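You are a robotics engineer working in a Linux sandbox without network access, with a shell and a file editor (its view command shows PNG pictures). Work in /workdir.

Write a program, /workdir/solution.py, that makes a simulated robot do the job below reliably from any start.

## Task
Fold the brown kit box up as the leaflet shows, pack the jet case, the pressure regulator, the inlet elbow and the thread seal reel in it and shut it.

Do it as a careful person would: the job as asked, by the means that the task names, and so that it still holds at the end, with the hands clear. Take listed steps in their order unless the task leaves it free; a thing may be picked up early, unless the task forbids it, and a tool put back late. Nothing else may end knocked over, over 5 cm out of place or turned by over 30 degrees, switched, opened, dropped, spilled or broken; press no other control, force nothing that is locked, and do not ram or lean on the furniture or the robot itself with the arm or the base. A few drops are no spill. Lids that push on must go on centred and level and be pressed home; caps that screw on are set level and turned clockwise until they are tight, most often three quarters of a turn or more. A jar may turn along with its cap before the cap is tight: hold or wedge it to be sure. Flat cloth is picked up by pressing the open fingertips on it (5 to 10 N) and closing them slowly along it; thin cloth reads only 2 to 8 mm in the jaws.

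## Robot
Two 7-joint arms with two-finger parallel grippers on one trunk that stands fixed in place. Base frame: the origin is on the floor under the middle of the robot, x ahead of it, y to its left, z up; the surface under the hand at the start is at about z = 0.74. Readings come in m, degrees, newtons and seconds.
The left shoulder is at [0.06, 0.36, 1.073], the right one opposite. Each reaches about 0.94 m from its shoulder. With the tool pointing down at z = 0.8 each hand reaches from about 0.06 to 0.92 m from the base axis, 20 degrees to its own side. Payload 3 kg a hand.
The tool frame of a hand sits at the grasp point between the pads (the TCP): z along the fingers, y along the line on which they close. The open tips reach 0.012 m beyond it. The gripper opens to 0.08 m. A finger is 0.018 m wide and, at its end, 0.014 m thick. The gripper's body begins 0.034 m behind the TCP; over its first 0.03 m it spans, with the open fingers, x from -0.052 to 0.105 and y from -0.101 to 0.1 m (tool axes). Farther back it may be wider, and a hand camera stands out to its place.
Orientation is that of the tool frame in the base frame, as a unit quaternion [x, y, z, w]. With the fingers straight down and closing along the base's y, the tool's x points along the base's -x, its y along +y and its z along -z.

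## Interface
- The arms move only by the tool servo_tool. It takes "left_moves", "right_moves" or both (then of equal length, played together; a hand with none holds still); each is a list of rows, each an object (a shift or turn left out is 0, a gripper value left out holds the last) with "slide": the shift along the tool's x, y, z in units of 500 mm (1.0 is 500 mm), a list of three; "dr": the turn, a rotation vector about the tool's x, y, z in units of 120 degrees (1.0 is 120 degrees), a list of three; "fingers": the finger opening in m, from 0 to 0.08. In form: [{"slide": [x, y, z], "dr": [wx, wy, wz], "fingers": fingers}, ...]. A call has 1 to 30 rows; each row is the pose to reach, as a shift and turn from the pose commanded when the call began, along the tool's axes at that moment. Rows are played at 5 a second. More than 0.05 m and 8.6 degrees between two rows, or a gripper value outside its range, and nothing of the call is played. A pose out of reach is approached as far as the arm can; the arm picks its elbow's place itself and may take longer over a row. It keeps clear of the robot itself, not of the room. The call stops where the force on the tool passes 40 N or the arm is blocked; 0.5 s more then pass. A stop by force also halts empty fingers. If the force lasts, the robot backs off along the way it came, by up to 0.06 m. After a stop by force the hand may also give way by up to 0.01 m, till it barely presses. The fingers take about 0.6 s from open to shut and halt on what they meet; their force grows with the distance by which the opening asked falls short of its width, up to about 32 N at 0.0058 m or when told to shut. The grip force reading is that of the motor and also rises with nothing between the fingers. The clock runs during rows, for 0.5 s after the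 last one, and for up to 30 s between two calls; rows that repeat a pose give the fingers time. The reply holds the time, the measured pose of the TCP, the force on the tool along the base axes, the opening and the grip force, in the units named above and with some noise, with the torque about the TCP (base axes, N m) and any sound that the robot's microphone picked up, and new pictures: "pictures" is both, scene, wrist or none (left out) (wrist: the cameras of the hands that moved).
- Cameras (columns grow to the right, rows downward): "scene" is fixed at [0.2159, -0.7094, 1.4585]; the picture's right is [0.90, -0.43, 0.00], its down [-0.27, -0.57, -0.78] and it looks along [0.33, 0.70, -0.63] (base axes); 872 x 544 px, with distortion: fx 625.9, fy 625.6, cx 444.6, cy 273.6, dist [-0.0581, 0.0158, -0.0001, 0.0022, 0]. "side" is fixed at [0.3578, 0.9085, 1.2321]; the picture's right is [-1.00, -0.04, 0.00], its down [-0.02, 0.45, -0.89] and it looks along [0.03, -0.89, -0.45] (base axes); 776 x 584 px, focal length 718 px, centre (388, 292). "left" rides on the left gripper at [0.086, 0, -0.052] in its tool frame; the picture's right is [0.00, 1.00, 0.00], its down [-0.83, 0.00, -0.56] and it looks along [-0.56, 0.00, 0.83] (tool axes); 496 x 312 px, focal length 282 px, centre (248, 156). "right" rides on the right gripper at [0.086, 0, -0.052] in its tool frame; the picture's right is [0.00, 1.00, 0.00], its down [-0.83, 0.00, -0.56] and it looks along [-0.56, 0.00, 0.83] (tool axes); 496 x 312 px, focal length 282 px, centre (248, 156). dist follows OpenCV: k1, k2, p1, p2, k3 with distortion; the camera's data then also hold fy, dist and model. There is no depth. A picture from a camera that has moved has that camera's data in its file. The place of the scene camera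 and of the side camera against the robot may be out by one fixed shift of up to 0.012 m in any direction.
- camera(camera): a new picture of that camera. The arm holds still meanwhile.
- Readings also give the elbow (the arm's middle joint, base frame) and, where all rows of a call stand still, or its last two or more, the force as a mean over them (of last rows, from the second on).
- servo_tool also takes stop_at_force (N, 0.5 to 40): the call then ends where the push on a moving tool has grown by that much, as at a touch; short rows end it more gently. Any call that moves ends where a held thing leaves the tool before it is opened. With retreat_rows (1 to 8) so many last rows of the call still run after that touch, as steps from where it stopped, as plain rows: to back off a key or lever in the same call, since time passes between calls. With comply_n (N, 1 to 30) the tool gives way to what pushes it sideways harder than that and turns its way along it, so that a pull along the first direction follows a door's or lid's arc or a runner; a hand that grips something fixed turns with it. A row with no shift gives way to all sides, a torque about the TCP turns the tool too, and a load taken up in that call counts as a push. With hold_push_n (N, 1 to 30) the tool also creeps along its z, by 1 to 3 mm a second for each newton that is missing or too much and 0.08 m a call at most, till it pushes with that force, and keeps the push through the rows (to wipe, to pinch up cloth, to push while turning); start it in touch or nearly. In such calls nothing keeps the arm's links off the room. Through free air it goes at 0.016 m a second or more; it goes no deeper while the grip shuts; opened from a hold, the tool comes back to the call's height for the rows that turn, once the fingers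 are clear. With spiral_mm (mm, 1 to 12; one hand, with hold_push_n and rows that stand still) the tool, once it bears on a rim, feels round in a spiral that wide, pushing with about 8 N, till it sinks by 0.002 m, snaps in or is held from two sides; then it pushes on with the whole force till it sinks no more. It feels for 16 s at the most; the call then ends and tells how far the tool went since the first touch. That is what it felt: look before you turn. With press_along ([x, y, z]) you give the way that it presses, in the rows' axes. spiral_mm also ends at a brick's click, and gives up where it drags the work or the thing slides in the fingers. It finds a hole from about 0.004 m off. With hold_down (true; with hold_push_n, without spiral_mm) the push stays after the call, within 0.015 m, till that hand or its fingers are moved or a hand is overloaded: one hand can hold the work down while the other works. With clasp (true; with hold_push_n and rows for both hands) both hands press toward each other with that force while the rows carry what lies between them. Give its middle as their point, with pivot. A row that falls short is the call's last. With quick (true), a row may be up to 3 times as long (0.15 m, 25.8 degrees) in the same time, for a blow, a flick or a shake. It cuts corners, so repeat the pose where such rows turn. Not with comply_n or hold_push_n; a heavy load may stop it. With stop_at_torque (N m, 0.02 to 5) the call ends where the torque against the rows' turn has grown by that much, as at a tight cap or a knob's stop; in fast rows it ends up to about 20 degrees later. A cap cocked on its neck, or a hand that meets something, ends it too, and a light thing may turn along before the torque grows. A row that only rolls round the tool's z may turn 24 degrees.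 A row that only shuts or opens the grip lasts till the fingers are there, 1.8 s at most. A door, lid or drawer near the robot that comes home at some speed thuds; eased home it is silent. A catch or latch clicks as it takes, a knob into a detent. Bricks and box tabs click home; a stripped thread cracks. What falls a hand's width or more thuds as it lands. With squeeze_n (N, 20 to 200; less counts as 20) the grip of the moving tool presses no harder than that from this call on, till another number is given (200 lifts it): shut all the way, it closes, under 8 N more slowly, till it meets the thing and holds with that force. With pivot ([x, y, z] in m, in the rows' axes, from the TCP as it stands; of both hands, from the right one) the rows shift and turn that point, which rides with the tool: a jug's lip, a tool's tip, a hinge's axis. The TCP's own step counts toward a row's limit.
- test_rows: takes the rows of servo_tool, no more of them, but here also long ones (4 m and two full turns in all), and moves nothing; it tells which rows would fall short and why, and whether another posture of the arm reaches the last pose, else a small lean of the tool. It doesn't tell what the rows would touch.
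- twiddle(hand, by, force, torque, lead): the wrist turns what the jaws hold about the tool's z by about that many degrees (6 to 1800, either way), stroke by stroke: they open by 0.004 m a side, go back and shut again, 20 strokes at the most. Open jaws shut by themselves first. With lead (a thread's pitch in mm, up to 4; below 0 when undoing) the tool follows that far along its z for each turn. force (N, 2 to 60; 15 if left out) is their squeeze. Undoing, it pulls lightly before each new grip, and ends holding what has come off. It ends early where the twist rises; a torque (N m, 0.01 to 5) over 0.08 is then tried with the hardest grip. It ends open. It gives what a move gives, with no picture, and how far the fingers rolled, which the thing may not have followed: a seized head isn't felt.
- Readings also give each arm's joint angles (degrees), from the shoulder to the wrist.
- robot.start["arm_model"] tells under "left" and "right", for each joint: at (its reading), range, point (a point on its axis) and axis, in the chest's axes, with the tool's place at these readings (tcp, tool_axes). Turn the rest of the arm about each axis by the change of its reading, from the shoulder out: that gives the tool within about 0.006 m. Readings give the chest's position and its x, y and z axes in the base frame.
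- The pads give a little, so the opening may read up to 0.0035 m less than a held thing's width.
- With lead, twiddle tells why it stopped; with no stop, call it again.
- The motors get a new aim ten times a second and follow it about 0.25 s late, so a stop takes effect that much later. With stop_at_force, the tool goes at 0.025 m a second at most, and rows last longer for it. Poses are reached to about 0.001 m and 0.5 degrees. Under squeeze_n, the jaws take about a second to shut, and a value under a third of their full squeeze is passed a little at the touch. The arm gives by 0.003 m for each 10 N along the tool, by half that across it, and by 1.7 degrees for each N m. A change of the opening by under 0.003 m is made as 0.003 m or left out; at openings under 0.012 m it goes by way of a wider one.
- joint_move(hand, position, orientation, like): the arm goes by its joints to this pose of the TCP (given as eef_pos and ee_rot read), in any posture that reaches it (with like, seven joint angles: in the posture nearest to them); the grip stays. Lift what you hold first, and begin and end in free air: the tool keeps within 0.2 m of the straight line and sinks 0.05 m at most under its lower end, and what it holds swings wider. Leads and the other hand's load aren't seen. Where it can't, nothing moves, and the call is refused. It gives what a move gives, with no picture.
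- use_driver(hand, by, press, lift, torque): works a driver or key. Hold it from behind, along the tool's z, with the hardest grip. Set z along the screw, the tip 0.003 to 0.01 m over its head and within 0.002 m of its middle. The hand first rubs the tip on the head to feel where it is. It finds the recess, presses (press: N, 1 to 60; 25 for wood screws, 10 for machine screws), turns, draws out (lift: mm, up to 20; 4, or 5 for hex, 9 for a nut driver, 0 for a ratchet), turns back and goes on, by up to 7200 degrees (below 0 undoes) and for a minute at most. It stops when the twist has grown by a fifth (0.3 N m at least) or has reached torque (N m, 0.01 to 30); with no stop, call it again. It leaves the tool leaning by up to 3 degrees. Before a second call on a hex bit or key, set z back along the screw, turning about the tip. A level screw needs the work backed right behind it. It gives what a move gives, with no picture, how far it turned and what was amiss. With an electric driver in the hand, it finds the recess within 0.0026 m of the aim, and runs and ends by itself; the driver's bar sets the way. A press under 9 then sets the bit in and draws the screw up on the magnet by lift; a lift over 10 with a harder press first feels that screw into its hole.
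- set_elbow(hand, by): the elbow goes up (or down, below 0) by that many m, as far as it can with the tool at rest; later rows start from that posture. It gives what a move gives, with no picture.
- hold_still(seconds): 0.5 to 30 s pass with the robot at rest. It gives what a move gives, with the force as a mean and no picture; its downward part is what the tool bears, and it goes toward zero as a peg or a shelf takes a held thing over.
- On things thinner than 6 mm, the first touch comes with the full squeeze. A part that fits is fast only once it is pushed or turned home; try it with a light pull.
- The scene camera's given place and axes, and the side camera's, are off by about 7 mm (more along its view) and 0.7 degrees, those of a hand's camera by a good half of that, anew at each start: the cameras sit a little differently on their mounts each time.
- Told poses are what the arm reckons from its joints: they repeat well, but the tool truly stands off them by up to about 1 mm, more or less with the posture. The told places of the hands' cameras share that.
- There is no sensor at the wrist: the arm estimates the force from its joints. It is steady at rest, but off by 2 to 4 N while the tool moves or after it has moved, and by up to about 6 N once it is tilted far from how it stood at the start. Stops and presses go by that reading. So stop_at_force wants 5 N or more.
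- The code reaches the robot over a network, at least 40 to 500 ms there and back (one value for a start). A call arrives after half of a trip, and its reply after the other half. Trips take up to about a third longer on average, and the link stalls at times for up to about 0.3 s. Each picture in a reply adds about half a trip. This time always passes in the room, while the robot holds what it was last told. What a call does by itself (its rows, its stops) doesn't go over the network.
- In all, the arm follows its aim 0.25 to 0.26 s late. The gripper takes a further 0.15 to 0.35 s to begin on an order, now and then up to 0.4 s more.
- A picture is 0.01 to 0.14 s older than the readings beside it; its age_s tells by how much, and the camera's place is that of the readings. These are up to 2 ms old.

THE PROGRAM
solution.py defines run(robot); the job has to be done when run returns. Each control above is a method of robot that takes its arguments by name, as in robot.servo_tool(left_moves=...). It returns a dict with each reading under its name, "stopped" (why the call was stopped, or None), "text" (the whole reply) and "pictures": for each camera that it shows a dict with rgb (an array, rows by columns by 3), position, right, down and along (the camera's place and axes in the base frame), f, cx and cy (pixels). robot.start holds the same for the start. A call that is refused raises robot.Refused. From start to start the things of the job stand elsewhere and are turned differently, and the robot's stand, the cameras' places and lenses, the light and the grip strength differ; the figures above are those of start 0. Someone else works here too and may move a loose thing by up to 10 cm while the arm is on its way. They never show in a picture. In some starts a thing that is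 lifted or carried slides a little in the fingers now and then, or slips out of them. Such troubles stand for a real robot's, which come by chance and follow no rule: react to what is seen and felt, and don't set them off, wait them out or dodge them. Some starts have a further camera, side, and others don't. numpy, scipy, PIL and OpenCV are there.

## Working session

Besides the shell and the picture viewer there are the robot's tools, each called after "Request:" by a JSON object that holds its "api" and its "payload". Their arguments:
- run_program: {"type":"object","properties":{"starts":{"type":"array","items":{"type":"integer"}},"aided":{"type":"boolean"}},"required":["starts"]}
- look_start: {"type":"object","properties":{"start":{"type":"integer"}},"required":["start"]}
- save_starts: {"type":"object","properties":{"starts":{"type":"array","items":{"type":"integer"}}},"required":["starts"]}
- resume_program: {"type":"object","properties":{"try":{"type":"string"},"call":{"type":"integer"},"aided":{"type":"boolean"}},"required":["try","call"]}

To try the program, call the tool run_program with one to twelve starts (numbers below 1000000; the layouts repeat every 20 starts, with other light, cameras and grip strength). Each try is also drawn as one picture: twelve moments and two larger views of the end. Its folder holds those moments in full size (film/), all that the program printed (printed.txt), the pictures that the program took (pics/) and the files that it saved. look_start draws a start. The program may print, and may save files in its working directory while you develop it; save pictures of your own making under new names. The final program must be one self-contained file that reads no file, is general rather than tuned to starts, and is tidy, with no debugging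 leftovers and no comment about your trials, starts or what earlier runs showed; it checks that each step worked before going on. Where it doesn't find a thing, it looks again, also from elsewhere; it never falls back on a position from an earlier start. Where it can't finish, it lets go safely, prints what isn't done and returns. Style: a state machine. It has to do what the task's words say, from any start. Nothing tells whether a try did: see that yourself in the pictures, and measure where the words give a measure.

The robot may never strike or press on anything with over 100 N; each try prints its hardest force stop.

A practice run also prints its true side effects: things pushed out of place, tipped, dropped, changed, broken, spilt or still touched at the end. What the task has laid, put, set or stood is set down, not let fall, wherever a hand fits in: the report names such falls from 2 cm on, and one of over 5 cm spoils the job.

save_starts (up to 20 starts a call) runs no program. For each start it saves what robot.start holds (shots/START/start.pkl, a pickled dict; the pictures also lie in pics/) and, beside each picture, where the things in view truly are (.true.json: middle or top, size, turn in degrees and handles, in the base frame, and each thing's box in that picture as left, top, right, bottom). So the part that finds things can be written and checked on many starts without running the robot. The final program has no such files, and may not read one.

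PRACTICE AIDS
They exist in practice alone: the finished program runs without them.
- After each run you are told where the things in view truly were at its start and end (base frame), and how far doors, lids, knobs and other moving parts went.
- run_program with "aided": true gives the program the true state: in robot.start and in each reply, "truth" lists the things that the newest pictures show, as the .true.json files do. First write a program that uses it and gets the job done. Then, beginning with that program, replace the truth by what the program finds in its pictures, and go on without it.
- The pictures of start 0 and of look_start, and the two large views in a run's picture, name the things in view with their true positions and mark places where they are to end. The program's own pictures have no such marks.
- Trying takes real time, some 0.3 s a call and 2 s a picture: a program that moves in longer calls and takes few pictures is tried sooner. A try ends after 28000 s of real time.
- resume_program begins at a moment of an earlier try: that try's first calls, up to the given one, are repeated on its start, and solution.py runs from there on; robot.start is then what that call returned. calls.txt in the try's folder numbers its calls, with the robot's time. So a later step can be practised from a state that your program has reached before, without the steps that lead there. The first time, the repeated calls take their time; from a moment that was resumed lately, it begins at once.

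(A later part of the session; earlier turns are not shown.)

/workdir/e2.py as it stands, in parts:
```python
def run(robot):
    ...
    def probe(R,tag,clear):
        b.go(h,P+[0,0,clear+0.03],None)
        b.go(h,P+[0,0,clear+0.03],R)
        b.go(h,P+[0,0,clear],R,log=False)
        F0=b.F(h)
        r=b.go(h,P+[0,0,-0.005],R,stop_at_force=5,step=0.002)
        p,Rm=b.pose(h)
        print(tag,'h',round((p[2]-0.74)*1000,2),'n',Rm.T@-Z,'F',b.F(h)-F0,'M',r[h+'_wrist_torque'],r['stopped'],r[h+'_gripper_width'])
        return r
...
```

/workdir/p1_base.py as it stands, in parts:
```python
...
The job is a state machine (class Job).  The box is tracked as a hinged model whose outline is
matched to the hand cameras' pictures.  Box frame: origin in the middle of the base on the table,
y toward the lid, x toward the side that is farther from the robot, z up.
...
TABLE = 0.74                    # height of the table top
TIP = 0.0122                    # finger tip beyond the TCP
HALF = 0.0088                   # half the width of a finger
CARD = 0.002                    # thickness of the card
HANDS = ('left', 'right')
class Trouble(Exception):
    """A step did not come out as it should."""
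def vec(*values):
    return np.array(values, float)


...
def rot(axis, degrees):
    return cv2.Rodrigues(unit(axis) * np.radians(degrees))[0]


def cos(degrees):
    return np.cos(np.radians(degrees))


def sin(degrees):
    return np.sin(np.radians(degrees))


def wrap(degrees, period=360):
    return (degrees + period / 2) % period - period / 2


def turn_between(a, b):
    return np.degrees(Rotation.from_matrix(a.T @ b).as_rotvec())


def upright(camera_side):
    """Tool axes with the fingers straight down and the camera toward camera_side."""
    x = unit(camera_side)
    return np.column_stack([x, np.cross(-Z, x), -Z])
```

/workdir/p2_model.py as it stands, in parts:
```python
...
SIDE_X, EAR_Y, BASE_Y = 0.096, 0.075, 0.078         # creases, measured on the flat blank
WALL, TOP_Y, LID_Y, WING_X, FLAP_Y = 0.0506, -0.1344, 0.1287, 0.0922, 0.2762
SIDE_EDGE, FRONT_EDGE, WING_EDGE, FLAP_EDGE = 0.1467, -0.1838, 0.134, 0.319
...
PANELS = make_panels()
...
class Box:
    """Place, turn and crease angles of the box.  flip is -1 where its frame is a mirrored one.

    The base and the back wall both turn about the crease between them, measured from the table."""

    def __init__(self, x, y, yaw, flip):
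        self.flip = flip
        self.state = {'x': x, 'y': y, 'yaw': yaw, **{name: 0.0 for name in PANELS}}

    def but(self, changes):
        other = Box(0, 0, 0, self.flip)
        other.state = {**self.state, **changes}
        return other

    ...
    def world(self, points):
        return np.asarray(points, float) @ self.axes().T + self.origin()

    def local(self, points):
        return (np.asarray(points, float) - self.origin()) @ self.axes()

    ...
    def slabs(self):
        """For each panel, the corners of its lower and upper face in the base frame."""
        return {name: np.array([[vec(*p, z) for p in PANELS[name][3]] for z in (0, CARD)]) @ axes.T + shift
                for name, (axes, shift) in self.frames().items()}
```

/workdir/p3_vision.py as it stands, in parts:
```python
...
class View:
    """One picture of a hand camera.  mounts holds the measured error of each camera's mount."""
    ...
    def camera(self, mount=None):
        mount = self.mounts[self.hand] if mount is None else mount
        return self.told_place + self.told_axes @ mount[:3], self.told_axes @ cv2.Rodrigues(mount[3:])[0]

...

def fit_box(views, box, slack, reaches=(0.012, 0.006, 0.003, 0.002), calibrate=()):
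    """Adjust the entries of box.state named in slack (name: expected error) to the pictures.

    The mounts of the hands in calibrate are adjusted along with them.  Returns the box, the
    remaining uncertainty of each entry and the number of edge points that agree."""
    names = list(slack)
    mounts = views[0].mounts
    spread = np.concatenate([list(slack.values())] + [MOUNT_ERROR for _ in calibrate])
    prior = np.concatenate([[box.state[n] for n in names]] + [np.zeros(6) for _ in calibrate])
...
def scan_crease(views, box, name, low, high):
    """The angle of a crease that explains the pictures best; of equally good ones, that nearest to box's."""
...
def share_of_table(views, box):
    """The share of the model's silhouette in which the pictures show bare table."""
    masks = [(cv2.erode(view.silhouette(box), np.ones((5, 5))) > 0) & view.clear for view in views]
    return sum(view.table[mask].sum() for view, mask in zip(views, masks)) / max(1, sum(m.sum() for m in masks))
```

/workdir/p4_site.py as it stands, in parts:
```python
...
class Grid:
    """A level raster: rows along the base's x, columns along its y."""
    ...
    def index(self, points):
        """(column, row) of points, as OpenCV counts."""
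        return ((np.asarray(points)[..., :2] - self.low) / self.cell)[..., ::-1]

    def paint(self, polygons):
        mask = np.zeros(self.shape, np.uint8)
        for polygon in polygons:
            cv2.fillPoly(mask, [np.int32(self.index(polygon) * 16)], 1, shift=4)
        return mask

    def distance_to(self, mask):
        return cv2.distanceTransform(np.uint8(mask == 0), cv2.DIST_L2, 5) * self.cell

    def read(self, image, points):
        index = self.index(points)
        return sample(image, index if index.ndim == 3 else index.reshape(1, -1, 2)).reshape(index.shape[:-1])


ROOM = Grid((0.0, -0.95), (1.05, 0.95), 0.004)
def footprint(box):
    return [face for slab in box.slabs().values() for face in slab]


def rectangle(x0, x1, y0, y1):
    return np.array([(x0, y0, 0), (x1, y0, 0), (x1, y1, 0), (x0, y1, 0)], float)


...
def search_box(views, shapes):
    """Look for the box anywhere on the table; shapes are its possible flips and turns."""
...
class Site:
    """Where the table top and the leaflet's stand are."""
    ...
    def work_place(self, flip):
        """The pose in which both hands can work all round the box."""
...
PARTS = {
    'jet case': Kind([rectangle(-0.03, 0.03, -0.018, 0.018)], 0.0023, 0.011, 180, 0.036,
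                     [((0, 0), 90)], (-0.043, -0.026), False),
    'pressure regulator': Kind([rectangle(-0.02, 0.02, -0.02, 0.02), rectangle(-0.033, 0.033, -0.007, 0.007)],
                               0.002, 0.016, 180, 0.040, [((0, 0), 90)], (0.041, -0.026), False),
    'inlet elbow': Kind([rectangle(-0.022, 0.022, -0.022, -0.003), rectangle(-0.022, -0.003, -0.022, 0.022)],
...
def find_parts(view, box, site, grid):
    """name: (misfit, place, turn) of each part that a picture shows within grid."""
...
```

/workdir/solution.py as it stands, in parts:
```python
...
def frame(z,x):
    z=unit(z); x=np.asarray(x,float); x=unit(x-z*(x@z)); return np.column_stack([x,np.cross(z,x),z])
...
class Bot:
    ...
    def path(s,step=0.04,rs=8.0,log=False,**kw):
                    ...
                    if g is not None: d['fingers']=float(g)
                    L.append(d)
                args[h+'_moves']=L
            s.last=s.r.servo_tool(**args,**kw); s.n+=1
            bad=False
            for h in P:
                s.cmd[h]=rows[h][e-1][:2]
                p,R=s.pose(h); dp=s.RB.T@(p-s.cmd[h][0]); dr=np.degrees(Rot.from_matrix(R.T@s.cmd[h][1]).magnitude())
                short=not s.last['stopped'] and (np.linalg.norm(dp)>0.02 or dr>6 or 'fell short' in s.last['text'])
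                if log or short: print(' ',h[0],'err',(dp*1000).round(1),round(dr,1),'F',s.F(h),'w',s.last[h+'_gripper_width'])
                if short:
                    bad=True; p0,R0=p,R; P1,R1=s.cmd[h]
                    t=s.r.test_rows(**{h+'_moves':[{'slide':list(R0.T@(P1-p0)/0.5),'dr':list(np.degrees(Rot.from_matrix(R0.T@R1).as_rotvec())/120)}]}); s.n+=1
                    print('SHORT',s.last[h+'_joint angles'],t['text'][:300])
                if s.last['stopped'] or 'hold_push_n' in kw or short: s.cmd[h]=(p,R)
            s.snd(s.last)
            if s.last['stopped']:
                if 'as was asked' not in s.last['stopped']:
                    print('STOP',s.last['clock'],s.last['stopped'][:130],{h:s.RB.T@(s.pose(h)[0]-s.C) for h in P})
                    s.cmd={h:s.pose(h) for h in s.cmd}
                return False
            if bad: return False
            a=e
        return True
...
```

```bash
cd /workdir && cat > p5_arms.py <<'E'
# ---------------------------------------------------------------- the arms

SIDE = {'left': 1, 'right': -1}
DOWN = upright(-X)
FAST = 0.045                    # metres per row in free air
OPEN = 0.08


class Pose(NamedTuple):
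    place: np.ndarray           # of the TCP
    axes: np.ndarray
    opening: float = None       # None leaves the fingers as they are
    step: float = FAST          # metres per row on the way there

    def shifted(self, by, step=FAST):
        return Pose(self.place + by, self.axes, None, step)


def lean_and_yaw(axes, hand):
    """Split tool axes into a lean (rotation vector) and a yaw within that wrist's range, in radians."""
    swing = np.cross(-Z, axes[:, 2])
    lean = swing * np.arccos(np.clip(-axes[2, 2], -1, 1)) / (np.linalg.norm(swing) + 1e-12)
    level = cv2.Rodrigues(-lean)[0] @ axes
    inward = wrap(SIDE[hand] * np.degrees(np.arctan2(-level[1, 0], -level[0, 0])) + 35) - 35
    return vec(*lean[:2], np.radians(SIDE[hand] * inward))


def between(start, end, share, hand):
    turn = (1 - share) * lean_and_yaw(start.axes, hand) + share * lean_and_yaw(end.axes, hand)
    axes = cv2.Rodrigues(turn * (1, 1, 0))[0] @ cv2.Rodrigues(turn * Z)[0] @ DOWN
    return Pose(start.place + (end.place - start.place) * share, axes, end.opening)


def rows_needed(start, end, hand):
    turn = np.degrees(lean_and_yaw(end.axes, hand) - lean_and_yaw(start.axes, hand))
    shift = np.linalg.norm(end.place - start.place)
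    return int(np.ceil(max(shift / end.step, (np.linalg.norm(turn[:2]) + abs(turn[2])) / 8.3, 1) - 1e-6))


class Arms:
    """Plays paths of poses and keeps track of what each hand was last told."""

    def __init__(self, robot):
        self.robot, self.reply = robot, robot.start
        self.aim = {hand: self.measured(hand) for hand in HANDS}
        self.clicks = 0

    def measured(self, hand):
        return Pose(vec(*self.reply[f'{hand}_eef_pos']), Rotation.from_quat(self.reply[f'{hand}_ee_rot']).as_matrix())

    def width(self, hand):
        return self.reply[f'{hand}_gripper_width']

    def force(self, hand):
        return vec(*self.reply[f'{hand}_force'])

    def take(self, reply):
        self.reply = reply
        self.clicks += sum(line.count('click') for line in reply['text'].splitlines() if line.startswith('heard'))

    def wait(self, seconds):
        self.take(self.robot.hold_still(seconds=seconds))

    def picture(self, hand):
        self.take(self.robot.camera(camera=hand))
        return self.reply['pictures'][hand]

    def play(self, paths, touch=None):
        """Move the hands together through equally many poses each.

        With touch (N) the move ends where the push has grown by that much; returns whether it did."""
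        rows = {hand: [] for hand in paths}
        for legs in zip(*[zip([self.aim[hand], *path], path) for hand, path in paths.items()]):
            count = max(rows_needed(*leg, hand) for hand, leg in zip(paths, legs))
            for hand, leg in zip(paths, legs):
                rows[hand] += [between(*leg, k / count, hand) for k in range(1, count + 1)]
        while any(rows.values()):
            count = min(self.rows_in_a_call(hand, poses) for hand, poses in rows.items())
            if self.send({hand: poses[:count] for hand, poses in rows.items()}, touch):
                return True
            rows = {hand: poses[count:] for hand, poses in rows.items()}
        return False

    def rows_in_a_call(self, hand, poses):
        too_far = [np.linalg.norm(turn_between(self.aim[hand].axes, pose.axes)) > 115 for pose in poses[:30]]
        return too_far.index(True) if any(too_far) else len(too_far)

    def send(self, rows, touch):
        request = {'stop_at_force': touch} if touch else {}
        for hand, poses in rows.items():
            start = self.aim[hand]
            request[f'{hand}_moves'] = [
                {'slide': ((pose.place - start.place) @ start.axes / 0.5).tolist(),
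                 'dr': (turn_between(start.axes, pose.axes) / 120).tolist(),
                 **({} if pose.opening is None else {'fingers': float(pose.opening)})} for pose in poses]
        self.take(self.robot.servo_tool(**request))
        stopped = self.reply['stopped']
        if stopped:
            self.aim = {hand: self.measured(hand) for hand in HANDS}
            if touch and 'as was asked' in stopped:
                return True
            raise Trouble(stopped)
        for hand, poses in rows.items():
            aim, measured = poses[-1]._replace(opening=None), self.measured(hand)
            short = ('fell short' in self.reply['text'] or np.linalg.norm(measured.place - aim.place) > 0.02
                     or np.linalg.norm(turn_between(measured.axes, aim.axes)) > 6)
            self.aim[hand] = measured if short else aim
        if any(self.aim[hand].place is not poses[-1].place for hand, poses in rows.items()):
            raise Trouble('an arm does not reach')
        return False

    def move(self, hand, *poses, touch=None):
        return self.play({hand: poses}, touch)

    def grip(self, hand, opening):
        self.move(hand, self.aim[hand]._replace(opening=opening))

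    def rise(self, hand, by):
        self.move(hand, self.aim[hand].shifted(Z * by))

    def travel(self, goals, height):
        """Go up, across with the TCP at least height above the table, and down to each hand's goal."""
        paths = {}
        for hand, goal in goals.items():
            start = self.aim[hand]
            level = TABLE + height
            paths[hand] = [start.shifted(Z * max(0, level - start.place[2])),
                           goal._replace(place=goal.place + Z * max(0, level - goal.place[2]), step=FAST), goal]
        self.play(paths)

    def mend_posture(self, hand):
        """Bring an arm whose elbow has wandered back to its easy posture, with the tool where it is."""
        if abs(self.reply[f'{hand}_joint angles'][2]) > 25:
            place, axes = self.aim[hand][:2]
            try:
                self.take(self.robot.joint_move(hand=hand, position=place.tolist(), like=[8, 0, 4, 130, 0, 50, 10],
                                                orientation=Rotation.from_matrix(axes).as_quat().tolist()))
            except self.robot.Refused:
                return
            self.aim[hand] = self.measured(hand)


E
cat > p6_job.py <<'E'
# ---------------------------------------------------------------- the job

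POSE = {'x': 0.01, 'y': 0.01, 'yaw': 3}                 # how far a loose box may be from where it was
HELD = {'x': 0.0015, 'y': 0.0015, 'yaw': 0.6}           # and one that a hand presses down
FROM_BACK = rot(X, -40) @ upright(-Y)                   # a hand that holds down and leans out of the way
FROM_FRONT = rot(X, 40) @ upright(Y)
ON_WALL = rot(X, 38) @ upright(-Y)
WALL_TOP = vec(0, -0.076, 0.053)
LID = FLAP_Y - LID_Y
FLAP = FLAP_EDGE - FLAP_Y
WING = 0.0425
PART_TIP = 0.008                                        # height of the finger tips over a part's foot


def arc(radius, start, end, spacing=5):
    return [(radius * cos(a), radius * sin(a)) for a in np.linspace(start, end, int(abs(end - start) / spacing) + 2)]


def on_lid(slope, wall, along, out=0.0):
    """A point of the lid, given the slope of the lid and of the back wall."""
    return vec(0, BASE_Y + 0.051 * cos(wall) + along * cos(slope) - out * sin(slope),
               0.001 + 0.051 * sin(wall) + along * sin(slope) + out * cos(slope))


class Skills:
    """What the states are made of: looking, holding down, folding and carrying."""

    def __init__(self, robot):
        self.arms = Arms(robot)
        self.mounts = {hand: np.zeros(6) for hand in HANDS}
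        self.box = self.site = None
        self.parts = {}             # name: (place, turn)
        self.packed = []
        self.holding = {}           # hand: the point of the box that it presses down

    @property
    def front(self):
        return 'right' if self.box.flip > 0 else 'left'

    @property
    def back(self):
        return 'left' if self.box.flip > 0 else 'right'

    def at(self, point, axes, offset=(0, 0, TIP), opening=None, step=FAST):
        """The pose that puts the tool's point offset on a point of the box frame."""
        return Pose(self.box.world(vec(*point) - axes @ vec(*offset)),
                    self.box.axes() @ axes @ np.diag([1, self.box.flip, 1]), opening, step)

    def travel(self, goals):
        for hand in goals:
            self.holding.pop(hand, None)
        self.arms.travel(goals, max(0.10, self.box.height() + 0.05) if self.box else 0.15)

    def rest(self, *hands):
        """Take hands out of each other's way."""
        self.travel({hand: Pose(vec(0.42, 0.42 * SIDE[hand], TABLE + 0.3), DOWN) for hand in hands})
        for hand in hands:
            self.arms.mend_posture(hand)

    # looking

    def look(self, hand):
        return View(self.arms.picture(hand), hand, self.mounts, self.arms.width(hand))

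    def overview(self, spread=0.3):
        views = []
        for lean, x, z in ((30, 0.50, 1.17), (8, 0.52, 1.15)):
            self.travel({hand: Pose(vec(x, spread * SIDE[hand], z), rot(Y, lean) @ DOWN, 0.0) for hand in HANDS})
            views += [self.look(hand) for hand in HANDS]
        return views

    def track(self, views, scans=None):
        """Bring the model up to date.  scans names creases that may be anywhere in a range of angles."""
        box = self.box
        for name, (low, high) in (scans or {}).items():
            box = scan_crease(views, box, name, low, high)
        slack = {**(HELD if self.holding else POSE),
                 **{name: 4 for name in PANELS if abs(box.state[name]) > 1 or name in (scans or ())}}
        reaches = (0.006, 0.003, 0.002) if self.holding else (0.02, 0.01, 0.005, 0.003, 0.002)
        box, _, agreeing = fit_box(views, box, slack, reaches)
        if agreeing < 20 or share_of_table(views, box) > 0.06:
            raise Trouble('the box is not where it was')
        self.box = box

    def inspect(self, scans=None):
        """Look at the whole box from both ends."""
        height = max(0.16, self.box.height() + 0.07)
        self.travel({self.front: self.at((-0.02, -0.16, height), rot(Z, 60) @ DOWN, opening=OPEN),
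                     self.back: self.at((-0.02, 0.28, height), rot(Z, -60) @ DOWN, opening=OPEN)})
        self.track([self.look(hand) for hand in HANDS], scans)

    def check(self, hand, point, camera_side, scans):
        """Look at some creases with one hand, from over a point of the box frame."""
        self.travel({hand: self.at(point, upright(camera_side))})
        self.track([self.look(hand)], scans)

    # holding down

    def hold_down(self, hand, point, axes, way=(), press=0.008):
        """Press on a point with the edges of both finger tips, coming by way of some other points."""
        corner = (HALF * np.sign(-axes[2, 0]), 0, TIP)
        point = vec(*point)
        first, *later = [*way, point + Z * 0.008]
        self.travel({hand: self.at(first + Z * 0.02, axes, corner, OPEN)})
        self.arms.move(hand, *[self.at(p, axes, corner, step=0.012) for p in (first, *later)],
                       *[self.at(point + Z * z, axes, corner, step=step)
                         for z, step in ((0.002, 0.002), (-0.002, 0.001), (-press, 0.002))])
        if self.arms.force(hand)[2] < 7:
            raise Trouble('the box is not under the hand')
        self.holding[hand] = point

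    def hold_tray(self):
        """The front hand presses the front wall down, from wherever the tray has tipped to."""
        if self.front not in self.holding:
            tipped = self.box.state['base']
            self.hold_down(self.front, WALL_TOP, ON_WALL, self.wall_top_way(tipped + 6, 3) if tipped > 4 else ())
            self.box = self.box.but({'base': 0.0})

    def wall_top_way(self, start, end):
        pivot = vec(0, BASE_Y, 0)
        return [pivot + rot(X, -angle) @ (WALL_TOP - pivot) for angle in np.linspace(start, end, 6)]

    # folding

    def finger(self, crease, out, camera_side, opening=OPEN):
        """A function that puts the inner edge of the outer finger tip so far out and up from a crease."""
        axes = rot(np.cross(Z, out), np.degrees(0.0025 / opening)) @ upright(camera_side)
        edge = (0, np.sign(axes[:, 1] @ out) * opening / 2, TIP)
        return lambda u, z, step=0.01: self.at(crease + out * u + Z * (z + 0.0005), axes, edge, opening, step)

    def raise_edge(self, hand, name, finger, length, viewpoint, camera_side):
        """Lift a flat panel by the friction of a finger pad on its edge, till it stays off the table."""
        outside = length + 0.007
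        for depth, overlap in ((0.001, 0.005), (0.001, 0.005), (0.002, 0.006), (0.001, 0.007), (0.0, 0.006)):
            if self.box.state[name] > 22:
                return
            radius = length - overlap
            self.travel({hand: finger(outside, 0.012, FAST)})
            self.arms.move(hand, finger(outside, 0.003, 0.005), finger(outside, -depth, 0.001),
                           finger(radius + 0.001, -depth, 0.002), *[finger(*p) for p in arc(radius, 0, 70)],
                           finger(0.6 * length, length + 0.005), finger(outside, length + 0.005, FAST))
            self.check(hand, viewpoint, camera_side, {name: (0, 60)})
        if self.box.state[name] <= 22:
            raise Trouble('a panel does not come off the table')

    def stand_up(self, hand, name, finger, length, angle=90):
        """Hook a raised panel by its edge and bring it upright."""
        start = np.clip(self.box.state[name] - 10, 18, 60)
        way = [(u, z - 0.011) for u, z in arc(length, start, angle, 8)]
        self.travel({hand: finger(way[0][0] + 0.01, way[0][1], FAST)})
        self.arms.move(hand, *[finger(*p) for p in way])

    def fold_over(self, hand, finger, length, lowest):
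        """Push an upright panel down inward so far that it springs back to about a right angle."""
        radius = length - 0.012
        self.arms.move(hand, *[finger(u + 0.001, z + 0.002, 0.008) for u, z in arc(radius, 90, 158, 12)],
                       finger(-radius, lowest, 0.002))
        self.arms.wait(1.0)
        self.arms.move(hand, *[finger(u + 0.002, z + 0.004, 0.015) for u, z in arc(radius + 0.004, 165, 65, 20)],
                       finger(0.025, length + 0.02, FAST))

    def fold_side(self, s):
        name, length = ('side', s), SIDE_EDGE - SIDE_X
        viewpoint = (0.05 * s, -0.17, 0.12)
        self.inspect({name: (0, 100)})
        if self.box.state[name] > 76:
            return
        self.hold_down(self.back, (-0.02 * s, 0.122, CARD), FROM_BACK, press=0.009)
        self.check(self.front, viewpoint, -Y, {})
        finger = self.finger(vec(s * SIDE_X, 0.025, 0), s * X, -Y)
        self.raise_edge(self.front, name, finger, length, viewpoint, -Y)
        self.stand_up(self.front, name, finger, length)
        self.fold_over(self.front, finger, length, 0.005)
        self.box = self.box.but({name: 85.0, ('ear', s, -1): -20.0})
        self.check(self.front, viewpoint, -Y, {name: (30, 100), ('ear', s, -1): (-45, 15)})
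        if self.box.state[name] < 74:
            raise Trouble('a side does not stay up')

    def fold_ear(self, s, e):
        """Pinch an ear and turn it well past square about its crease."""
        hand = self.front

        def pose(angle, z=0.028, opening=0.0, step=0.02):
            along = vec(-s * sin(angle), e * cos(angle), 0)
            return self.at(vec(s * SIDE_X, e * EAR_Y, z) + 0.043 * along, upright(s * along), opening=opening, step=step)

        start = np.clip(self.box.state['ear', s, e], -10, 70)
        self.travel({hand: pose(start, 0.06, 0.06, FAST)})
        self.arms.move(hand, pose(start, opening=0.06))
        self.arms.grip(hand, 0.0)
        if not 0.001 < self.arms.width(hand) < 0.005:
            raise Trouble('an ear is not between the fingers')
        self.arms.move(hand, *[pose(angle) for angle in np.linspace(start, 148, 12)])
        self.arms.wait(1.0)
        self.arms.move(hand, *[pose(angle) for angle in np.linspace(148, 88, 5)])
        self.arms.grip(hand, 0.03)
        self.box = self.box.but({('ear', s, e): 84.0})

    def on_flap(self, slope, tilt, x, opening=None, out=0.03, stretch=0.0):
        """The pose that pinches the flap, tilted toward the tray, with lid and back wall at that slope."""
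        lean = rot(X, tilt)
        return self.at(on_lid(slope, slope, LID + stretch) + lean @ Z * out + X * x, lean @ DOWN, (0, 0, 0), opening, 0.02)

    def pinch_card(self, hand):
        self.arms.grip(hand, 0.0)
        if not 0.001 < self.arms.width(hand) < 0.005:
            raise Trouble('the card is not between the fingers')

    # the parts

    def note_parts(self, views, grid):
        found = {}
        for view in views:
            for name, sighting in find_parts(view, self.box, self.site, grid).items():
                if name not in found or sighting[0] < found[name][0]:
                    found[name] = sighting
        self.parts.update({name: sighting[1:] for name, sighting in found.items()})
        return found

    def search_parts(self, names, views=()):
        """Look over the whole table, from one place after another, till those parts are found."""
        missing = set(names) - set(self.note_parts(views, TABLE_GRID))
        for spread in (0.3, 0.45, 0.18):
            if missing:
                missing -= set(self.note_parts(self.overview(spread), TABLE_GRID))
        if missing:
            raise Trouble(f'the {" and the ".join(sorted(missing))} cannot be found')

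    def choose_grip(self, hand, name):
        """The pose over a part that keeps fingers and hand farthest from everything else."""
        kind, (place, turn) = PARTS[name], self.parts[name]
        standing = [face for slab in self.box.slabs().values() for face in slab]
        to_box = ROOM.distance_to(ROOM.paint(standing))
        others = [other for key, (other, _) in self.parts.items() if key != name]
        best = None
        for point, direction in kind.grips:
            for yaw in wrap(turn + direction - 90 + vec(0, 180)):
                inward = wrap(SIDE[hand] * yaw + 35) - 35
                axes = rot(Z, yaw) @ DOWN
                centre = vec(*place, TABLE + PART_TIP + TIP) + rot(Z, turn) @ vec(*point, 0)
                fingers = centre + np.outer((1, -1), axes[:, 1]) * (kind.width / 2 + 0.018)
                body = centre + np.array([(x, y, 0) for x, y in HAND_OUTLINE]) @ axes.T
                room = min([np.linalg.norm(finger[:2] - other) - 0.04 for finger in fingers for other in others] + [1])
                cost = (abs(inward + 30) / 180 + (inward > 95) * 5 + (inward < -170) * 5 + 100 * max(0, 0.015 - room)
                        + 150 * max(0, 0.025 - ROOM.read(self.site.to_stand, body).min())
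                        + 10 * max(0, 0.02 - ROOM.read(to_box, fingers).min()))
                if best is None or cost < best[0]:
                    best = (cost, Pose(centre, axes))
        return best[1]

    def pick(self, hand, name):
        """Take a part from where it now is.  Returns its place and turn in the tool frame."""
        kind = PARTS[name]
        opening = min(OPEN, kind.width + 0.024)
        for _ in range(5):
            grip = self.choose_grip(hand, name)
            self.travel({hand: grip.shifted(Z * 0.085)._replace(opening=OPEN)})
            near = Grid(grip.place[:2] - 0.14, grip.place[:2] + 0.14, 0.001)
            if name not in self.note_parts([self.look(hand)], near):
                self.search_parts([name])
                self.rest(*HANDS)
                continue
            earlier, grip = grip, self.choose_grip(hand, name)
            if np.linalg.norm(grip.place - earlier.place) < 0.012:
                break
        else:
            raise Trouble(f'the {name} is not where it was seen')
        self.arms.move(hand, grip.shifted(Z * 0.06)._replace(opening=opening), grip.shifted(Z * 0.02, 0.02))
        if self.arms.move(hand, grip._replace(step=0.005), touch=10):
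            raise Trouble(f'a finger met something by the {name}')
        self.arms.grip(hand, 0.0)
        if abs(self.arms.width(hand) - kind.width) > 0.006:
            raise Trouble(f'the {name} is not between the fingers')

    def carry(self, hand, name, *poses):
        self.arms.move(hand, *poses)
        if self.arms.width(hand) < 0.3 * PARTS[name].width:
            raise Trouble(f'the {name} slipped out')

    def set_down(self, hand, name, pose):
        self.carry(hand, name, pose.shifted(Z * 0.015, 0.02))
        self.arms.move(hand, pose.shifted(Z * 0.0005, 0.003), touch=8)
        self.arms.grip(hand, min(OPEN, self.arms.width(hand) + 0.008))
        self.arms.move(hand, self.arms.aim[hand].shifted(Z * 0.03, 0.015), self.arms.aim[hand].shifted(Z * 0.08))

    def work_zone(self):
        """Distance to what the blank and the fingers will sweep while the box is folded."""
        goal = self.site.work_place(self.box.flip)
        swept = [goal.world(rectangle(-0.175, 0.175, -0.28, 0.38)), self.box.world(rectangle(-0.19, 0, -0.01, 0.06))]
        for share in np.linspace(0, 1, 8):
            swept += footprint(goal.but({key: goal.state[key] + share * (self.box.state[key] - goal.state[key])
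                                         for key in POSE}))
        return ROOM.distance_to(ROOM.paint(swept))

    def free_spot(self, name, zone):
        """The nearest place for a part that is out of the way and easy to reach."""
        spots = ROOM.points
        reach = np.linalg.norm(np.abs(spots) - (0.06, 0.36), axis=-1)
        cost = np.linalg.norm(spots - self.parts[name][0], axis=-1)
        lacks = [3 * (0.06 - zone), 3 * (0.05 - self.site.to_edge), 0.13 - self.site.to_stand, 0.3 - reach,
                 reach - 0.7, 0.15 - np.abs(spots[..., 1]), 10 * (0.02 - self.site.to_edge)]
        lacks += [0.11 - np.linalg.norm(spots - place, axis=-1) for key, (place, _) in self.parts.items() if key != name]
        cost += 30 * sum(np.maximum(lack, 0) for lack in lacks)
        return spots[np.unravel_index(np.argmin(cost), cost.shape)]


TABLE_GRID = Grid((0.15, -0.85), (0.95, 0.85), 0.002)
HAND_OUTLINE = [(0.105, 0), (-0.052, 0)] + [(x, y) for x in (-0.03, 0.03) for y in (-0.1, -0.05, 0.05, 0.1)]


class Job(Skills):
    """The state machine.  Each state looks first, does what is left of its step and names the next state."""

    def survey(self):
        for spread in (0.3, 0.18, 0.42):
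            views = self.overview(spread)
            try:
                self.box = search_box(views, [Box(0, 0, yaw, flip) for flip in (1, -1) for yaw in range(-90, 90, 3)])
                self.track(views)
                break
            except Trouble:
                self.box = None
        else:
            raise Trouble('the blank cannot be found')
        self.site = Site(views, self.box)
        self.search_parts(PARTS, views)
        return 'calibrate'

    def calibrate(self):
        """Measure how the cameras sit on the hands, from views of the flat blank with the wrists turned."""
        views = []
        for yaw, x, height in ((-90, 0, 0.2), (-90, 0, 0.08), (0, -0.08, 0.2), (60, -0.04, 0.13)):
            self.travel({hand: Pose(self.box.world((x, y, height + TIP)), rot(Z, yaw * SIDE[hand]) @ DOWN, OPEN)
                         for hand, y in ((self.front, -0.14), (self.back, 0.26))})
            views += [self.look(hand) for hand in HANDS]
        box, _, agreeing = fit_box(views, self.box, POSE, (0.02, 0.012, 0.006, 0.003, 0.002), HANDS)
        if agreeing < 200 or max(share_of_table([view], box) for view in views) > 0.06:
            self.mounts.update({hand: np.zeros(6) for hand in HANDS})
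            raise Trouble('the blank has moved')
        self.box = box
        return 'clear'

    def clear(self):
        """Set aside the parts that lie where the box is to be folded."""
        zone = self.work_zone()
        in_the_way = [name for name, (place, _) in self.parts.items() if ROOM.read(zone, place) < 0.042]
        if not in_the_way:
            return 'near_side'
        name = max(in_the_way, key=lambda key: abs(self.parts[key][0][1]))
        hand = 'left' if self.free_spot(name, zone)[1] > 0 else 'right'
        self.rest(*[other for other in HANDS if other != hand])
        self.pick(hand, name)
        spot, grip = self.free_spot(name, zone), self.arms.aim[hand]
        place, turn = self.parts[name]
        swing = DOWN @ grip.axes.T
        goal = Pose(vec(*spot, grip.place[2]) + swing @ vec(*(grip.place[:2] - place), 0), DOWN)
        self.carry(hand, name, grip.shifted(Z * 0.032, 0.016), goal.shifted(Z * 0.032, 0.03))
        self.set_down(hand, name, goal)
        self.parts[name] = (spot, turn + np.degrees(np.arctan2(swing[1, 0], swing[0, 0])))
        return 'clear'

    def near_side(self):
        self.fold_side(-1)
        return 'shift'

    def shift(self):
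        """Slide the blank by its upright side to where both hands can work all round it."""
        self.inspect()
        goal = self.site.work_place(self.box.flip)
        if all(abs(self.box.state[key] - goal.state[key]) < 1.5 * POSE[key] for key in POSE):
            return 'far_side'
        hand, handle = self.front, (-SIDE_X - 0.001, 0.025, 0.025)
        self.rest(self.back)
        self.travel({hand: self.at(handle, upright(-Y), opening=0.05, step=0.02)})
        self.pinch_card(hand)
        self.box = self.box.but({key: goal.state[key] for key in POSE})
        self.arms.move(hand, self.at(handle, upright(-Y), step=0.01))
        self.arms.grip(hand, 0.04)
        return 'shift'

    def far_side(self):
        self.fold_side(1)
        return 'ears'

    def ears(self):
        names = [('ear', s, e) for e in (-1, 1) for s in (1, -1)]
        self.inspect({name: (-45, 95) for name in names})
        left = [name for name in names if self.box.state[name] < 60]
        if left:
            self.hold_down(self.back, (0, 0.265, CARD), FROM_BACK)
            for _, s, e in left:
                self.fold_ear(s, e)
            return 'ears'
        return 'front_wall'

    def front_wall(self):
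        """Raise the front wall, roll it over the ears and push its tabs into the base."""
        hand, length = self.front, -FRONT_EDGE - BASE_Y
        viewpoint = (-0.11, -0.2, 0.14)
        self.inspect({'front': (0, 95)})
        self.hold_down(self.back, (0, 0.122, CARD), FROM_BACK)
        self.check(hand, viewpoint, -X, {})
        finger = self.finger(vec(0, -BASE_Y, 0), -Y, -X)
        self.raise_edge(hand, 'front', finger, length, viewpoint, -X)
        self.stand_up(hand, 'front', finger, length, 88)
        self.arms.move(hand, finger(0.05, 0.08, 0.02), finger(0.11, 0.08, 0.03))
        self.check(hand, viewpoint, -X, {'front': (20, 90)})

        def astride(y, z, tilt, gap, opening=None, step=0.008):
            return self.at((0, y, z), rot(X, tilt) @ DOWN, (0, -gap / 2, TIP), gap if opening is None else opening, step)

        self.travel({hand: astride(-0.22, 0.03, 35, 0.04, step=0.03)})
        self.arms.move(hand, *[astride(*p) for p in (
            (-0.15, 0.03, 35, 0.04), (-0.125, 0.035, 35, 0.04), (-0.10, 0.035, 35, 0.04), (-0.081, 0.032, 35, 0.04),
            (-0.081, 0.03, 15, 0.04), (-0.081, 0.024, 0, 0.034), (-0.081, 0.018, 0, 0.024), (-0.081, 0.014, 0, 0.024))])
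        self.box = self.box.but({'front': 89.0, 'top': 88.0, 'inner': 91.0})
        self.arms.clicks = 0
        for y, z, tilt, gap in ((-0.080, 0.014, 0, 0.012), (-0.081, 0.015, -5, 0.008), (-0.083, 0.016, -10, 0.008),
                                (-0.083, 0.011, -10, 0.008)):
            self.arms.move(hand, astride(y, z, tilt, gap, 0.0))
            self.arms.wait(0.5)
        self.arms.grip(hand, 0.03)
        self.arms.rise(hand, 0.06)
        self.arms.move(hand, *[self.at((0, -0.075, z), DOWN, opening=0.0, step=step)
                               for z, step in ((0.07, FAST), (0.07, FAST), (0.057, 0.004), (0.044, 0.001), (0.06, 0.008))])
        self.check(hand, viewpoint, -X, {'front': (40, 95)})
        if self.arms.clicks < 2 or self.box.state['front'] < 82:
            raise Trouble('the tabs are not home')
        return 'back_wall'

    def back_wall(self):
        """Raise the back wall, with the flap as a handle, and let it down again."""
        hand, x = self.back, 0.05
        viewpoint = (-0.1, 0.35, 0.12)
        self.inspect({'flap': (0, 70)})
        self.hold_down(self.front, (-0.01, 0.155, CARD), FROM_FRONT, press=0.009)
        self.check(hand, viewpoint, -X, {})
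        finger = self.finger(vec(x, FLAP_Y, 0), Y, -X, 0.06)
        self.raise_edge(hand, 'flap', finger, FLAP, viewpoint, -X)
        self.stand_up(hand, 'flap', finger, FLAP)
        self.arms.move(hand, finger(0.001, 0.02), self.on_flap(0, 0, x, 0.03))
        self.pinch_card(hand)
        self.travel({self.front: self.at((0, -0.12, 0.12), ON_WALL)})
        self.hold_tray()
        self.arms.move(hand, *[self.on_flap(slope, 5 if slope < 45 else 10, x, stretch=0.002)
                               for slope in (10, 20, 30, 40, 50, 60, 70, 80, 88)])
        self.arms.wait(1.0)
        self.arms.move(hand, *[self.on_flap(slope, tilt, x, stretch=0.001)
                               for slope, tilt in ((75, 5), (60, -5), (45, -15), (32, -25))])
        self.arms.grip(hand, 0.05)
        self.arms.move(hand, self.on_flap(32, -25, x, out=0.09))
        self.box = self.box.but({'back': 30.0, 'flap': 30.0})
        self.check_strip()
        if self.box.state['back'] < 18:
            raise Trouble('the back wall is not creased')
        return 'wings'

    def check_strip(self):
        self.check(self.back, (-0.12, 0.25, 0.24), -X, {'back': (0, 60), 'lid': (-10, 40), 'flap': (0, 90)})

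    def wings(self):
        hand = self.front
        if hand not in self.holding:
            self.inspect({'base': (0, 40), 'back': (0, 50)})
        if self.box.state['back'] > 4:
            self.hold_tray()
        flat = {'back': 0.0, 'lid': 0.0}
        way = [self.box.but({key: self.box.state[key] * share for key in flat}).spot('flap', 0, 0.308)
               for share in np.linspace(1, 0, 6)]
        self.hold_down(self.back, (0, 0.308, CARD), FROM_BACK, [p + Z * 0.006 for p in way], 0.009)
        self.box = self.box.but({**flat, 'flap': 0.0})
        if hand in self.holding:
            self.arms.move(hand, *[self.at(p, ON_WALL, (HALF, 0, TIP), step=0.012) for p in self.wall_top_way(0, 34)])
            self.box = self.box.but({'base': 25.0})
        self.check(hand, (-0.1, -0.06, 0.22), -X, {'base': (0, 40)})
        for s in (1, -1):
            name, viewpoint = ('wing', s), (0.04 * s, 0.09, 0.16)
            finger = self.finger(vec(s * WING_X, 0.208, 0), s * X, -Y)
            self.check(hand, viewpoint, -Y, {name: (0, 100)})
            if self.box.state[name] < 85:
                self.raise_edge(hand, name, finger, WING, viewpoint, -Y)
                self.stand_up(hand, name, finger, WING)
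                self.fold_over(hand, finger, WING, 0.005)
                self.box = self.box.but({name: 96.0})
                self.check(hand, viewpoint, -Y, {name: (30, 110)})
            if self.box.state[name] < 85:
                raise Trouble('a wing does not stay in')
        return 'flap'

    def flap(self):
        """Crease the flap only so far that it will still press on the front wall from inside."""
        hand = self.back
        if hand not in self.holding:
            self.inspect({'base': (0, 40), 'back': (0, 50)})
        self.hold_tray()
        if hand in self.holding:
            self.arms.move(hand, *[self.at(on_lid(slope, slope, LID + 0.032, 0.012), FROM_BACK, (-HALF, 0, TIP), step=0.015)
                                   for slope in (0, 10, 20, 30, 38)])
            self.box = self.box.but({'back': 26.0, 'flap': 25.0})
        self.check_strip()
        slope = self.box.state['back'] + 0.75 * self.box.state['lid']
        tilt = self.box.state['back'] + self.box.state['lid'] + self.box.state['flap'] - 90
        self.travel({hand: self.on_flap(slope, tilt, 0, 0.06, out=0.08)})
        self.arms.move(hand, self.on_flap(slope, tilt, 0))
        self.pinch_card(hand)
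        self.arms.move(hand, *[self.on_flap(30, angle, 0, stretch=0.001) for angle in np.linspace(tilt + 10, 45, 8)])
        self.arms.wait(1.0)
        self.arms.move(hand, *[self.on_flap(30, angle, 0) for angle in (30, 15, 0)])
        self.arms.grip(hand, 0.05)
        self.arms.move(hand, self.on_flap(30, 0, 0, out=0.09))
        self.box = self.box.but({'flap': 55.0})
        self.check_strip()
        if self.box.state['flap'] < 42:
            raise Trouble('the flap does not stay in')
        return 'pack'

    def pack(self):
        left = [name for name in PARTS if name not in self.packed]
        if not left:
            return 'shut'
        name, kind = left[0], PARTS[left[0]]
        self.inspect()
        hand = 'left' if self.parts[name][0][1] > self.box.state['y'] else 'right'
        self.rest(*[other for other in HANDS if other != hand])
        self.pick(hand, name)
        grip, place = self.arms.aim[hand], self.parts[name][0]
        own = Y if hand == self.back else -Y
        goal = self.at((*kind.slot, CARD + PART_TIP), upright(own) if kind.across else DOWN)
        goal = goal.shifted(goal.axes @ grip.axes.T @ vec(*(grip.place[:2] - place), 0))
        over = 0.075 if hand == self.front else self.box.height() + 0.02
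        gate = Pose(self.box.world((0, 0.38 if hand == self.back else -0.16, PART_TIP + TIP)), goal.axes)
        self.carry(hand, name, grip.shifted(Z * 0.032, 0.016), gate.shifted(Z * 0.032, 0.03),
                   gate.shifted(Z * over, 0.03), gate.shifted(Z * over), goal.shifted(Z * over, 0.03), goal.shifted(Z * over))
        self.set_down(hand, name, goal)
        self.parts[name] = (self.box.world((*kind.slot, 0))[:2], 0)
        self.packed.append(name)
        return 'pack'

    def shut(self):
        """The back hand swings the lid over; the front hand steadies the tray and tucks the flap in."""
        front, back = self.front, self.back

        def behind(slope, wall, along, lean, step=0.015):
            return self.at(on_lid(slope, wall, along, -0.001), rot(X, -lean) @ upright(Y), (-HALF, 0, TIP), 0.07, step)

        def tuck(y, z, lean=15, step=0.01):
            return self.at((0, y, z), rot(X, lean) @ upright(-Y), (-HALF, 0, TIP), OPEN, step)

        self.inspect({'back': (0, 60)})
        self.hold_tray()
        self.travel({back: behind(19, 19, 0.22, 45, 0.03)})
        self.arms.move(back, behind(19, 19, 0.14, 45, 0.02), *[behind(slope, slope, along, 45) for slope, along in (
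            (35, 0.135), (50, 0.13), (65, 0.125), (80, 0.115), (88, 0.09), (92, 0.075))],
            *[behind(slope, 90, 0.07, lean) for slope, lean in ((102, 45), (110, 45), (120, 45), (134, 40))])
        self.arms.rise(front, 0.014)
        self.holding.clear()
        self.arms.move(front, tuck(-0.125, 0.08, 30, 0.03), tuck(-0.125, 0.08))
        self.arms.move(back, *[behind(slope, 90, 0.07, lean, 0.006) for slope, lean in ((140, 40), (150, 38), (157, 38))])
        self.arms.move(front, *[tuck(*p) for p in ((-0.10, 0.075), (-0.091, 0.073), (-0.087, 0.068), (-0.082, 0.064),
                                                   (-0.076, 0.0615), (-0.069, 0.061), (-0.063, 0.061))])
        self.arms.play({back: [behind(slope, 90, 0.07, 38, 0.003) for slope in (163, 167)],
                        front: [tuck(-0.065, 0.061), tuck(-0.069, 0.061)]})
        self.arms.move(front, tuck(-0.1, 0.075), tuck(-0.2, 0.12, step=FAST))
        self.arms.move(back, behind(172, 90, 0.07, 25, 0.004), behind(178, 90, 0.07, 15, 0.004))
        self.arms.move(back, self.arms.aim[back].shifted(Z * 0.02, 0.004))
        self.box = self.box.but({'back': 89.0, 'lid': 90.0, 'flap': 88.0, ('wing', 1): 92.0, ('wing', -1): 92.0})
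        return 'verify'

    def verify(self):
        self.inspect({'lid': (40, 100)})
        if self.box.state['back'] + self.box.state['lid'] < 172:
            raise Trouble('the lid does not stay shut')
        self.rest(*HANDS)
        return None

    def let_go(self):
        """Open whatever the fingers hold and draw both hands up and away."""
        for hand in HANDS:
            self.arms.grip(hand, min(OPEN, self.arms.width(hand) + 0.015))
        self.rest(*HANDS)

    def relocate(self):
        """Find the box again, wherever it has got to."""
        views = self.overview()
        yaw = self.box.state['yaw']
        self.box = search_box(views, [self.box.but({'yaw': yaw + turn}) for turn in range(-45, 46, 3)])
        self.track(views)

    def run(self, state='survey'):
        setbacks = dict.fromkeys(STEPS, 0)
        troubled = False
        while state:
            try:
                if troubled:
                    self.let_go()
                    if self.box:
                        self.relocate()
                    troubled = False
                state = getattr(self, state)()
            except (Trouble, self.arms.robot.Refused) as trouble:
                print(f'{STEPS[state]}: {trouble}')
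                setbacks[state] += 1
                troubled = True
                if setbacks[state] > 4:
                    return self.give_up(state)
        print('The box is folded, packed and shut.')

    def give_up(self, state):
        try:
            self.let_go()
        except (Trouble, self.arms.robot.Refused) as trouble:
            print(f'letting go: {trouble}')
        print('Not done:', ', '.join(list(STEPS.values())[list(STEPS).index(state):]))


STEPS = {'survey': 'finding the things', 'calibrate': 'measuring the blank', 'clear': 'making room',
         'near_side': 'the near side', 'shift': 'placing the blank', 'far_side': 'the far side', 'ears': 'the ears',
         'front_wall': 'the front wall', 'back_wall': 'the back wall', 'wings': 'the wings', 'flap': 'the flap',
         'pack': 'packing', 'shut': 'shutting the lid', 'verify': 'checking the lid'}


def run(robot):
    Job(robot).run()
E
cat > dev.py <<'E'


# ================= development harness
import pickle, base64, zlib, traceback, time
np.set_printoptions(precision=1, suppress=True, linewidth=200)
_LOG = open('log.txt', 'w')
class _Stop(BaseException): pass
class _Proxy:
    def __init__(s, robot, n): s._r = robot; s.n = n; s.start = robot.start; s.Refused = robot.Refused; s.T = {}; s.clock = robot.start['clock']; s.last = robot.start
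    def __getattr__(s, name):
        f = getattr(s._r, name)
        def call(**k):
            try: r = f(**k)
            except s.Refused as e:
                s.n += 1; log('REFUSED', name, e); raise
            s.n += 1; s.clock = r.get('clock', s.clock); s.last = r
            if name == 'camera': s.T.update({t['name'].replace('brown kit box ', ''): dict(t, n=s.n) for t in r.get('truth', [])})
            extra = [l for l in r['text'].split('\n') if l and not l.startswith(('left', 'right', 'chest', 'clock', 'stops'))]
            if name in ('servo_tool', 'joint_move'):
                for h in HANDS:
                    if h + '_moves' in k or k.get('hand') == h:
                        p = vec(*r[h + '_eef_pos']); b = _J.box
                        F = vec(*r[h + '_force'])
                        _LOG.write(f"      #{s.n} t{s.clock:.0f} {name[0]} {h[0]} {(b.local(p) if b else p)*1000} F{F@b.axes() if b else F} w{r[h+'_gripper_width']*1000:.1f} q{[round(a) for a in r[h+'_joint angles']]}\n")
            if extra and name != 'camera': log('  txt', str(extra)[:260])
            return r
        return call
def log(*a):
    _LOG.write(f'#{_P.n} t{_P.clock:.0f} ' + ' '.join(map(str, a)) + '\n'); _LOG.flush()
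def _tname(k, flip):
    if isinstance(k, str): return {'front': 'front wall', 'top': 'wall top', 'inner': 'inner wall', 'back': 'back wall', 'lid': 'lid', 'flap': 'lid flap'}.get(k)
    side = 'right' if k[1] * flip > 0 else 'left'
    return side + {'side': ' side', 'wing': ' lid wing'}.get(k[0], (' front ear' if k[-1] < 0 else ' back ear'))
def _short(k): return k if isinstance(k, str) else k[0][0].upper() + ''.join('nf'[v > 0] if i == 0 else 'FB'[v > 0] for i, v in enumerate(k[1:]))
def report(tag, box, since):
    T = {n: t for n, t in _P.T.items() if t['n'] >= since}; B = T.get('brown kit box'); s = box.state
    out = f"{tag} ({s['x']:.3f},{s['y']:.3f},{s['yaw']:.1f})"
    if B: out += f" err({(s['x']-B['centre'][0])*1000:.1f},{(s['y']-B['centre'][1])*1000:.1f},{wrap(s['yaw']-B['yaw'],180):.1f}) tilt{B['tilt']}"
    for k in PANELS:
        t = T.get(_tname(k, box.flip), {}).get('now')
        if abs(s[k]) > 1.5 or (t is not None and abs(t) > 1.5): out += f" {_short(k)}={s[k]:.0f}" + ('' if t is None else f'/{t:.0f}')
    log(out)
_fit = fit_box
def fit_box(views, box, slack, *a, **k):
    r = _fit(views, box, slack, *a, **k)
    report(f'  fit n{r[2]} sh{share_of_table(views, r[0]):.3f}', r[0], _P.n - len(views) + 1)
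    pickle.dump(dict(views=[v.pic for v in views], before=(box.state, box.flip), after=r[0].state, slack=slack, mounts=_J.mounts, T=_P.T), open(f'fit_{_P.n}.pkl', 'wb')) if KEEP else 0
    return r
_vinit = View.__init__
def _vi(s, picture, hand, mounts, opening): _vinit(s, picture, hand, mounts, opening); s.pic = (picture, hand, opening)
View.__init__ = _vi
_note = Skills.note_parts
def _np(self, views, grid):
    f = _note(self, views, grid)
    log('  parts', *[f"{n.split()[-1]}({p[0]:.3f},{p[1]:.3f},{a:.0f})" + (f"err{(p-_P.T[n]['centre'][:2])*1000}{wrap(a-_P.T[n]['yaw'],PARTS[n].period):.0f}" if n in _P.T else '') for n, (m, p, a) in f.items()])
    return f
Skills.note_parts = _np
def _wrap_state(name):
    f = getattr(Job, name)
    def g(self):
        d = {k: v for k, v in self.__dict__.items() if k not in ('arms', 'box', 'site')}
        S = dict(d=d, box=self.box and (self.box.state, self.box.flip), site=self.site and self.site.__dict__, aim={h: tuple(p) for h, p in self.arms.aim.items()}, n=_P.n, state=name)
        open(f'state_{_P.n}_{name}.b64', 'wb').write(base64.b64encode(zlib.compress(pickle.dumps(S))))
        log('STATE', name)
        if name in STOP_AT: raise _Stop()
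        try: return f(self)
        except Trouble as e:
            log('TROUBLE', name, str(e)[:200], [f'{fr.name}' for fr in traceback.extract_tb(e.__traceback__)][1:5]); _P.troubles = getattr(_P, '_t', None)
            _TR.append(name)
            if len(_TR) > MAX_TROUBLE: raise _Stop()
            raise
    setattr(Job, name, g)
_TR = []
for _n in STEPS: _wrap_state(_n)
_Proxy._t = None
def run(robot):
    global _P, _J
    S = RESUME and pickle.loads(zlib.decompress(base64.b64decode(RESUME)))
    _P = _Proxy(robot, S['n'] if S else 0); _J = job = Job(_P); state = 'survey'
    if S:
        job.__dict__.update(S['d']); state = FROM or S['state']
        if S['box']: job.box = Box(0, 0, 0, S['box'][1]).but(S['box'][0])
        if S['site']: job.site = Site.__new__(Site); job.site.__dict__.update(S['site'])
        job.arms.aim = {h: Pose(*p) for h, p in S['aim'].items()}
    try: job.run(state)
    except _Stop: print('stopped by harness', _TR)
    except Exception: log(traceback.format_exc()); print(traceback.format_exc()[-600:])
    log('END')
E
cat > build.py <<'E'
import sys,glob
# build.py [final] [stop=a,b] [resume=RUN:CALL] [from=state] [max=N] [keep=1]
A=dict((a.split('=')+[''])[:2] for a in sys.argv[1:])
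src='\n\n'.join(open(f).read().rstrip('\n')+'\n' for f in('p1_base.py','p2_model.py','p3_vision.py','p4_site.py','p5_arms.py','p6_job.py'))
if 'final' not in A:
    R=None
    if 'resume' in A:
        r,n=A['resume'].split(':'); f=glob.glob(f'runs/{r}*/state_{n}_*.b64') or glob.glob(f'runs/{r}*/state_*_{n}.b64'); f=sorted(f,key=lambda x:int(x.split('state_')[1].split('_')[0]))[0]; print(f); R=open(f).read()
    src+=f"\nSTOP_AT={A.get('stop','').split(',')!r}\nMAX_TROUBLE={int(A.get('max',2))}\nKEEP={int(A.get('keep',1))}\nFROM={A.get('from')!r}\nRESUME={R!r}\n"+open('dev.py').read()
    if 'extra' in A: src+=open(A['extra']).read()
open('solution.py','w').write(src); compile(src,'solution.py','exec')
E
python3 build.py stop=ears && python3 -c "exec(open('solution.py').read())" && rm -f log.txt; python3 -m pyflakes solution.py 2>/dev/null | head
```

```text
(no output)
```

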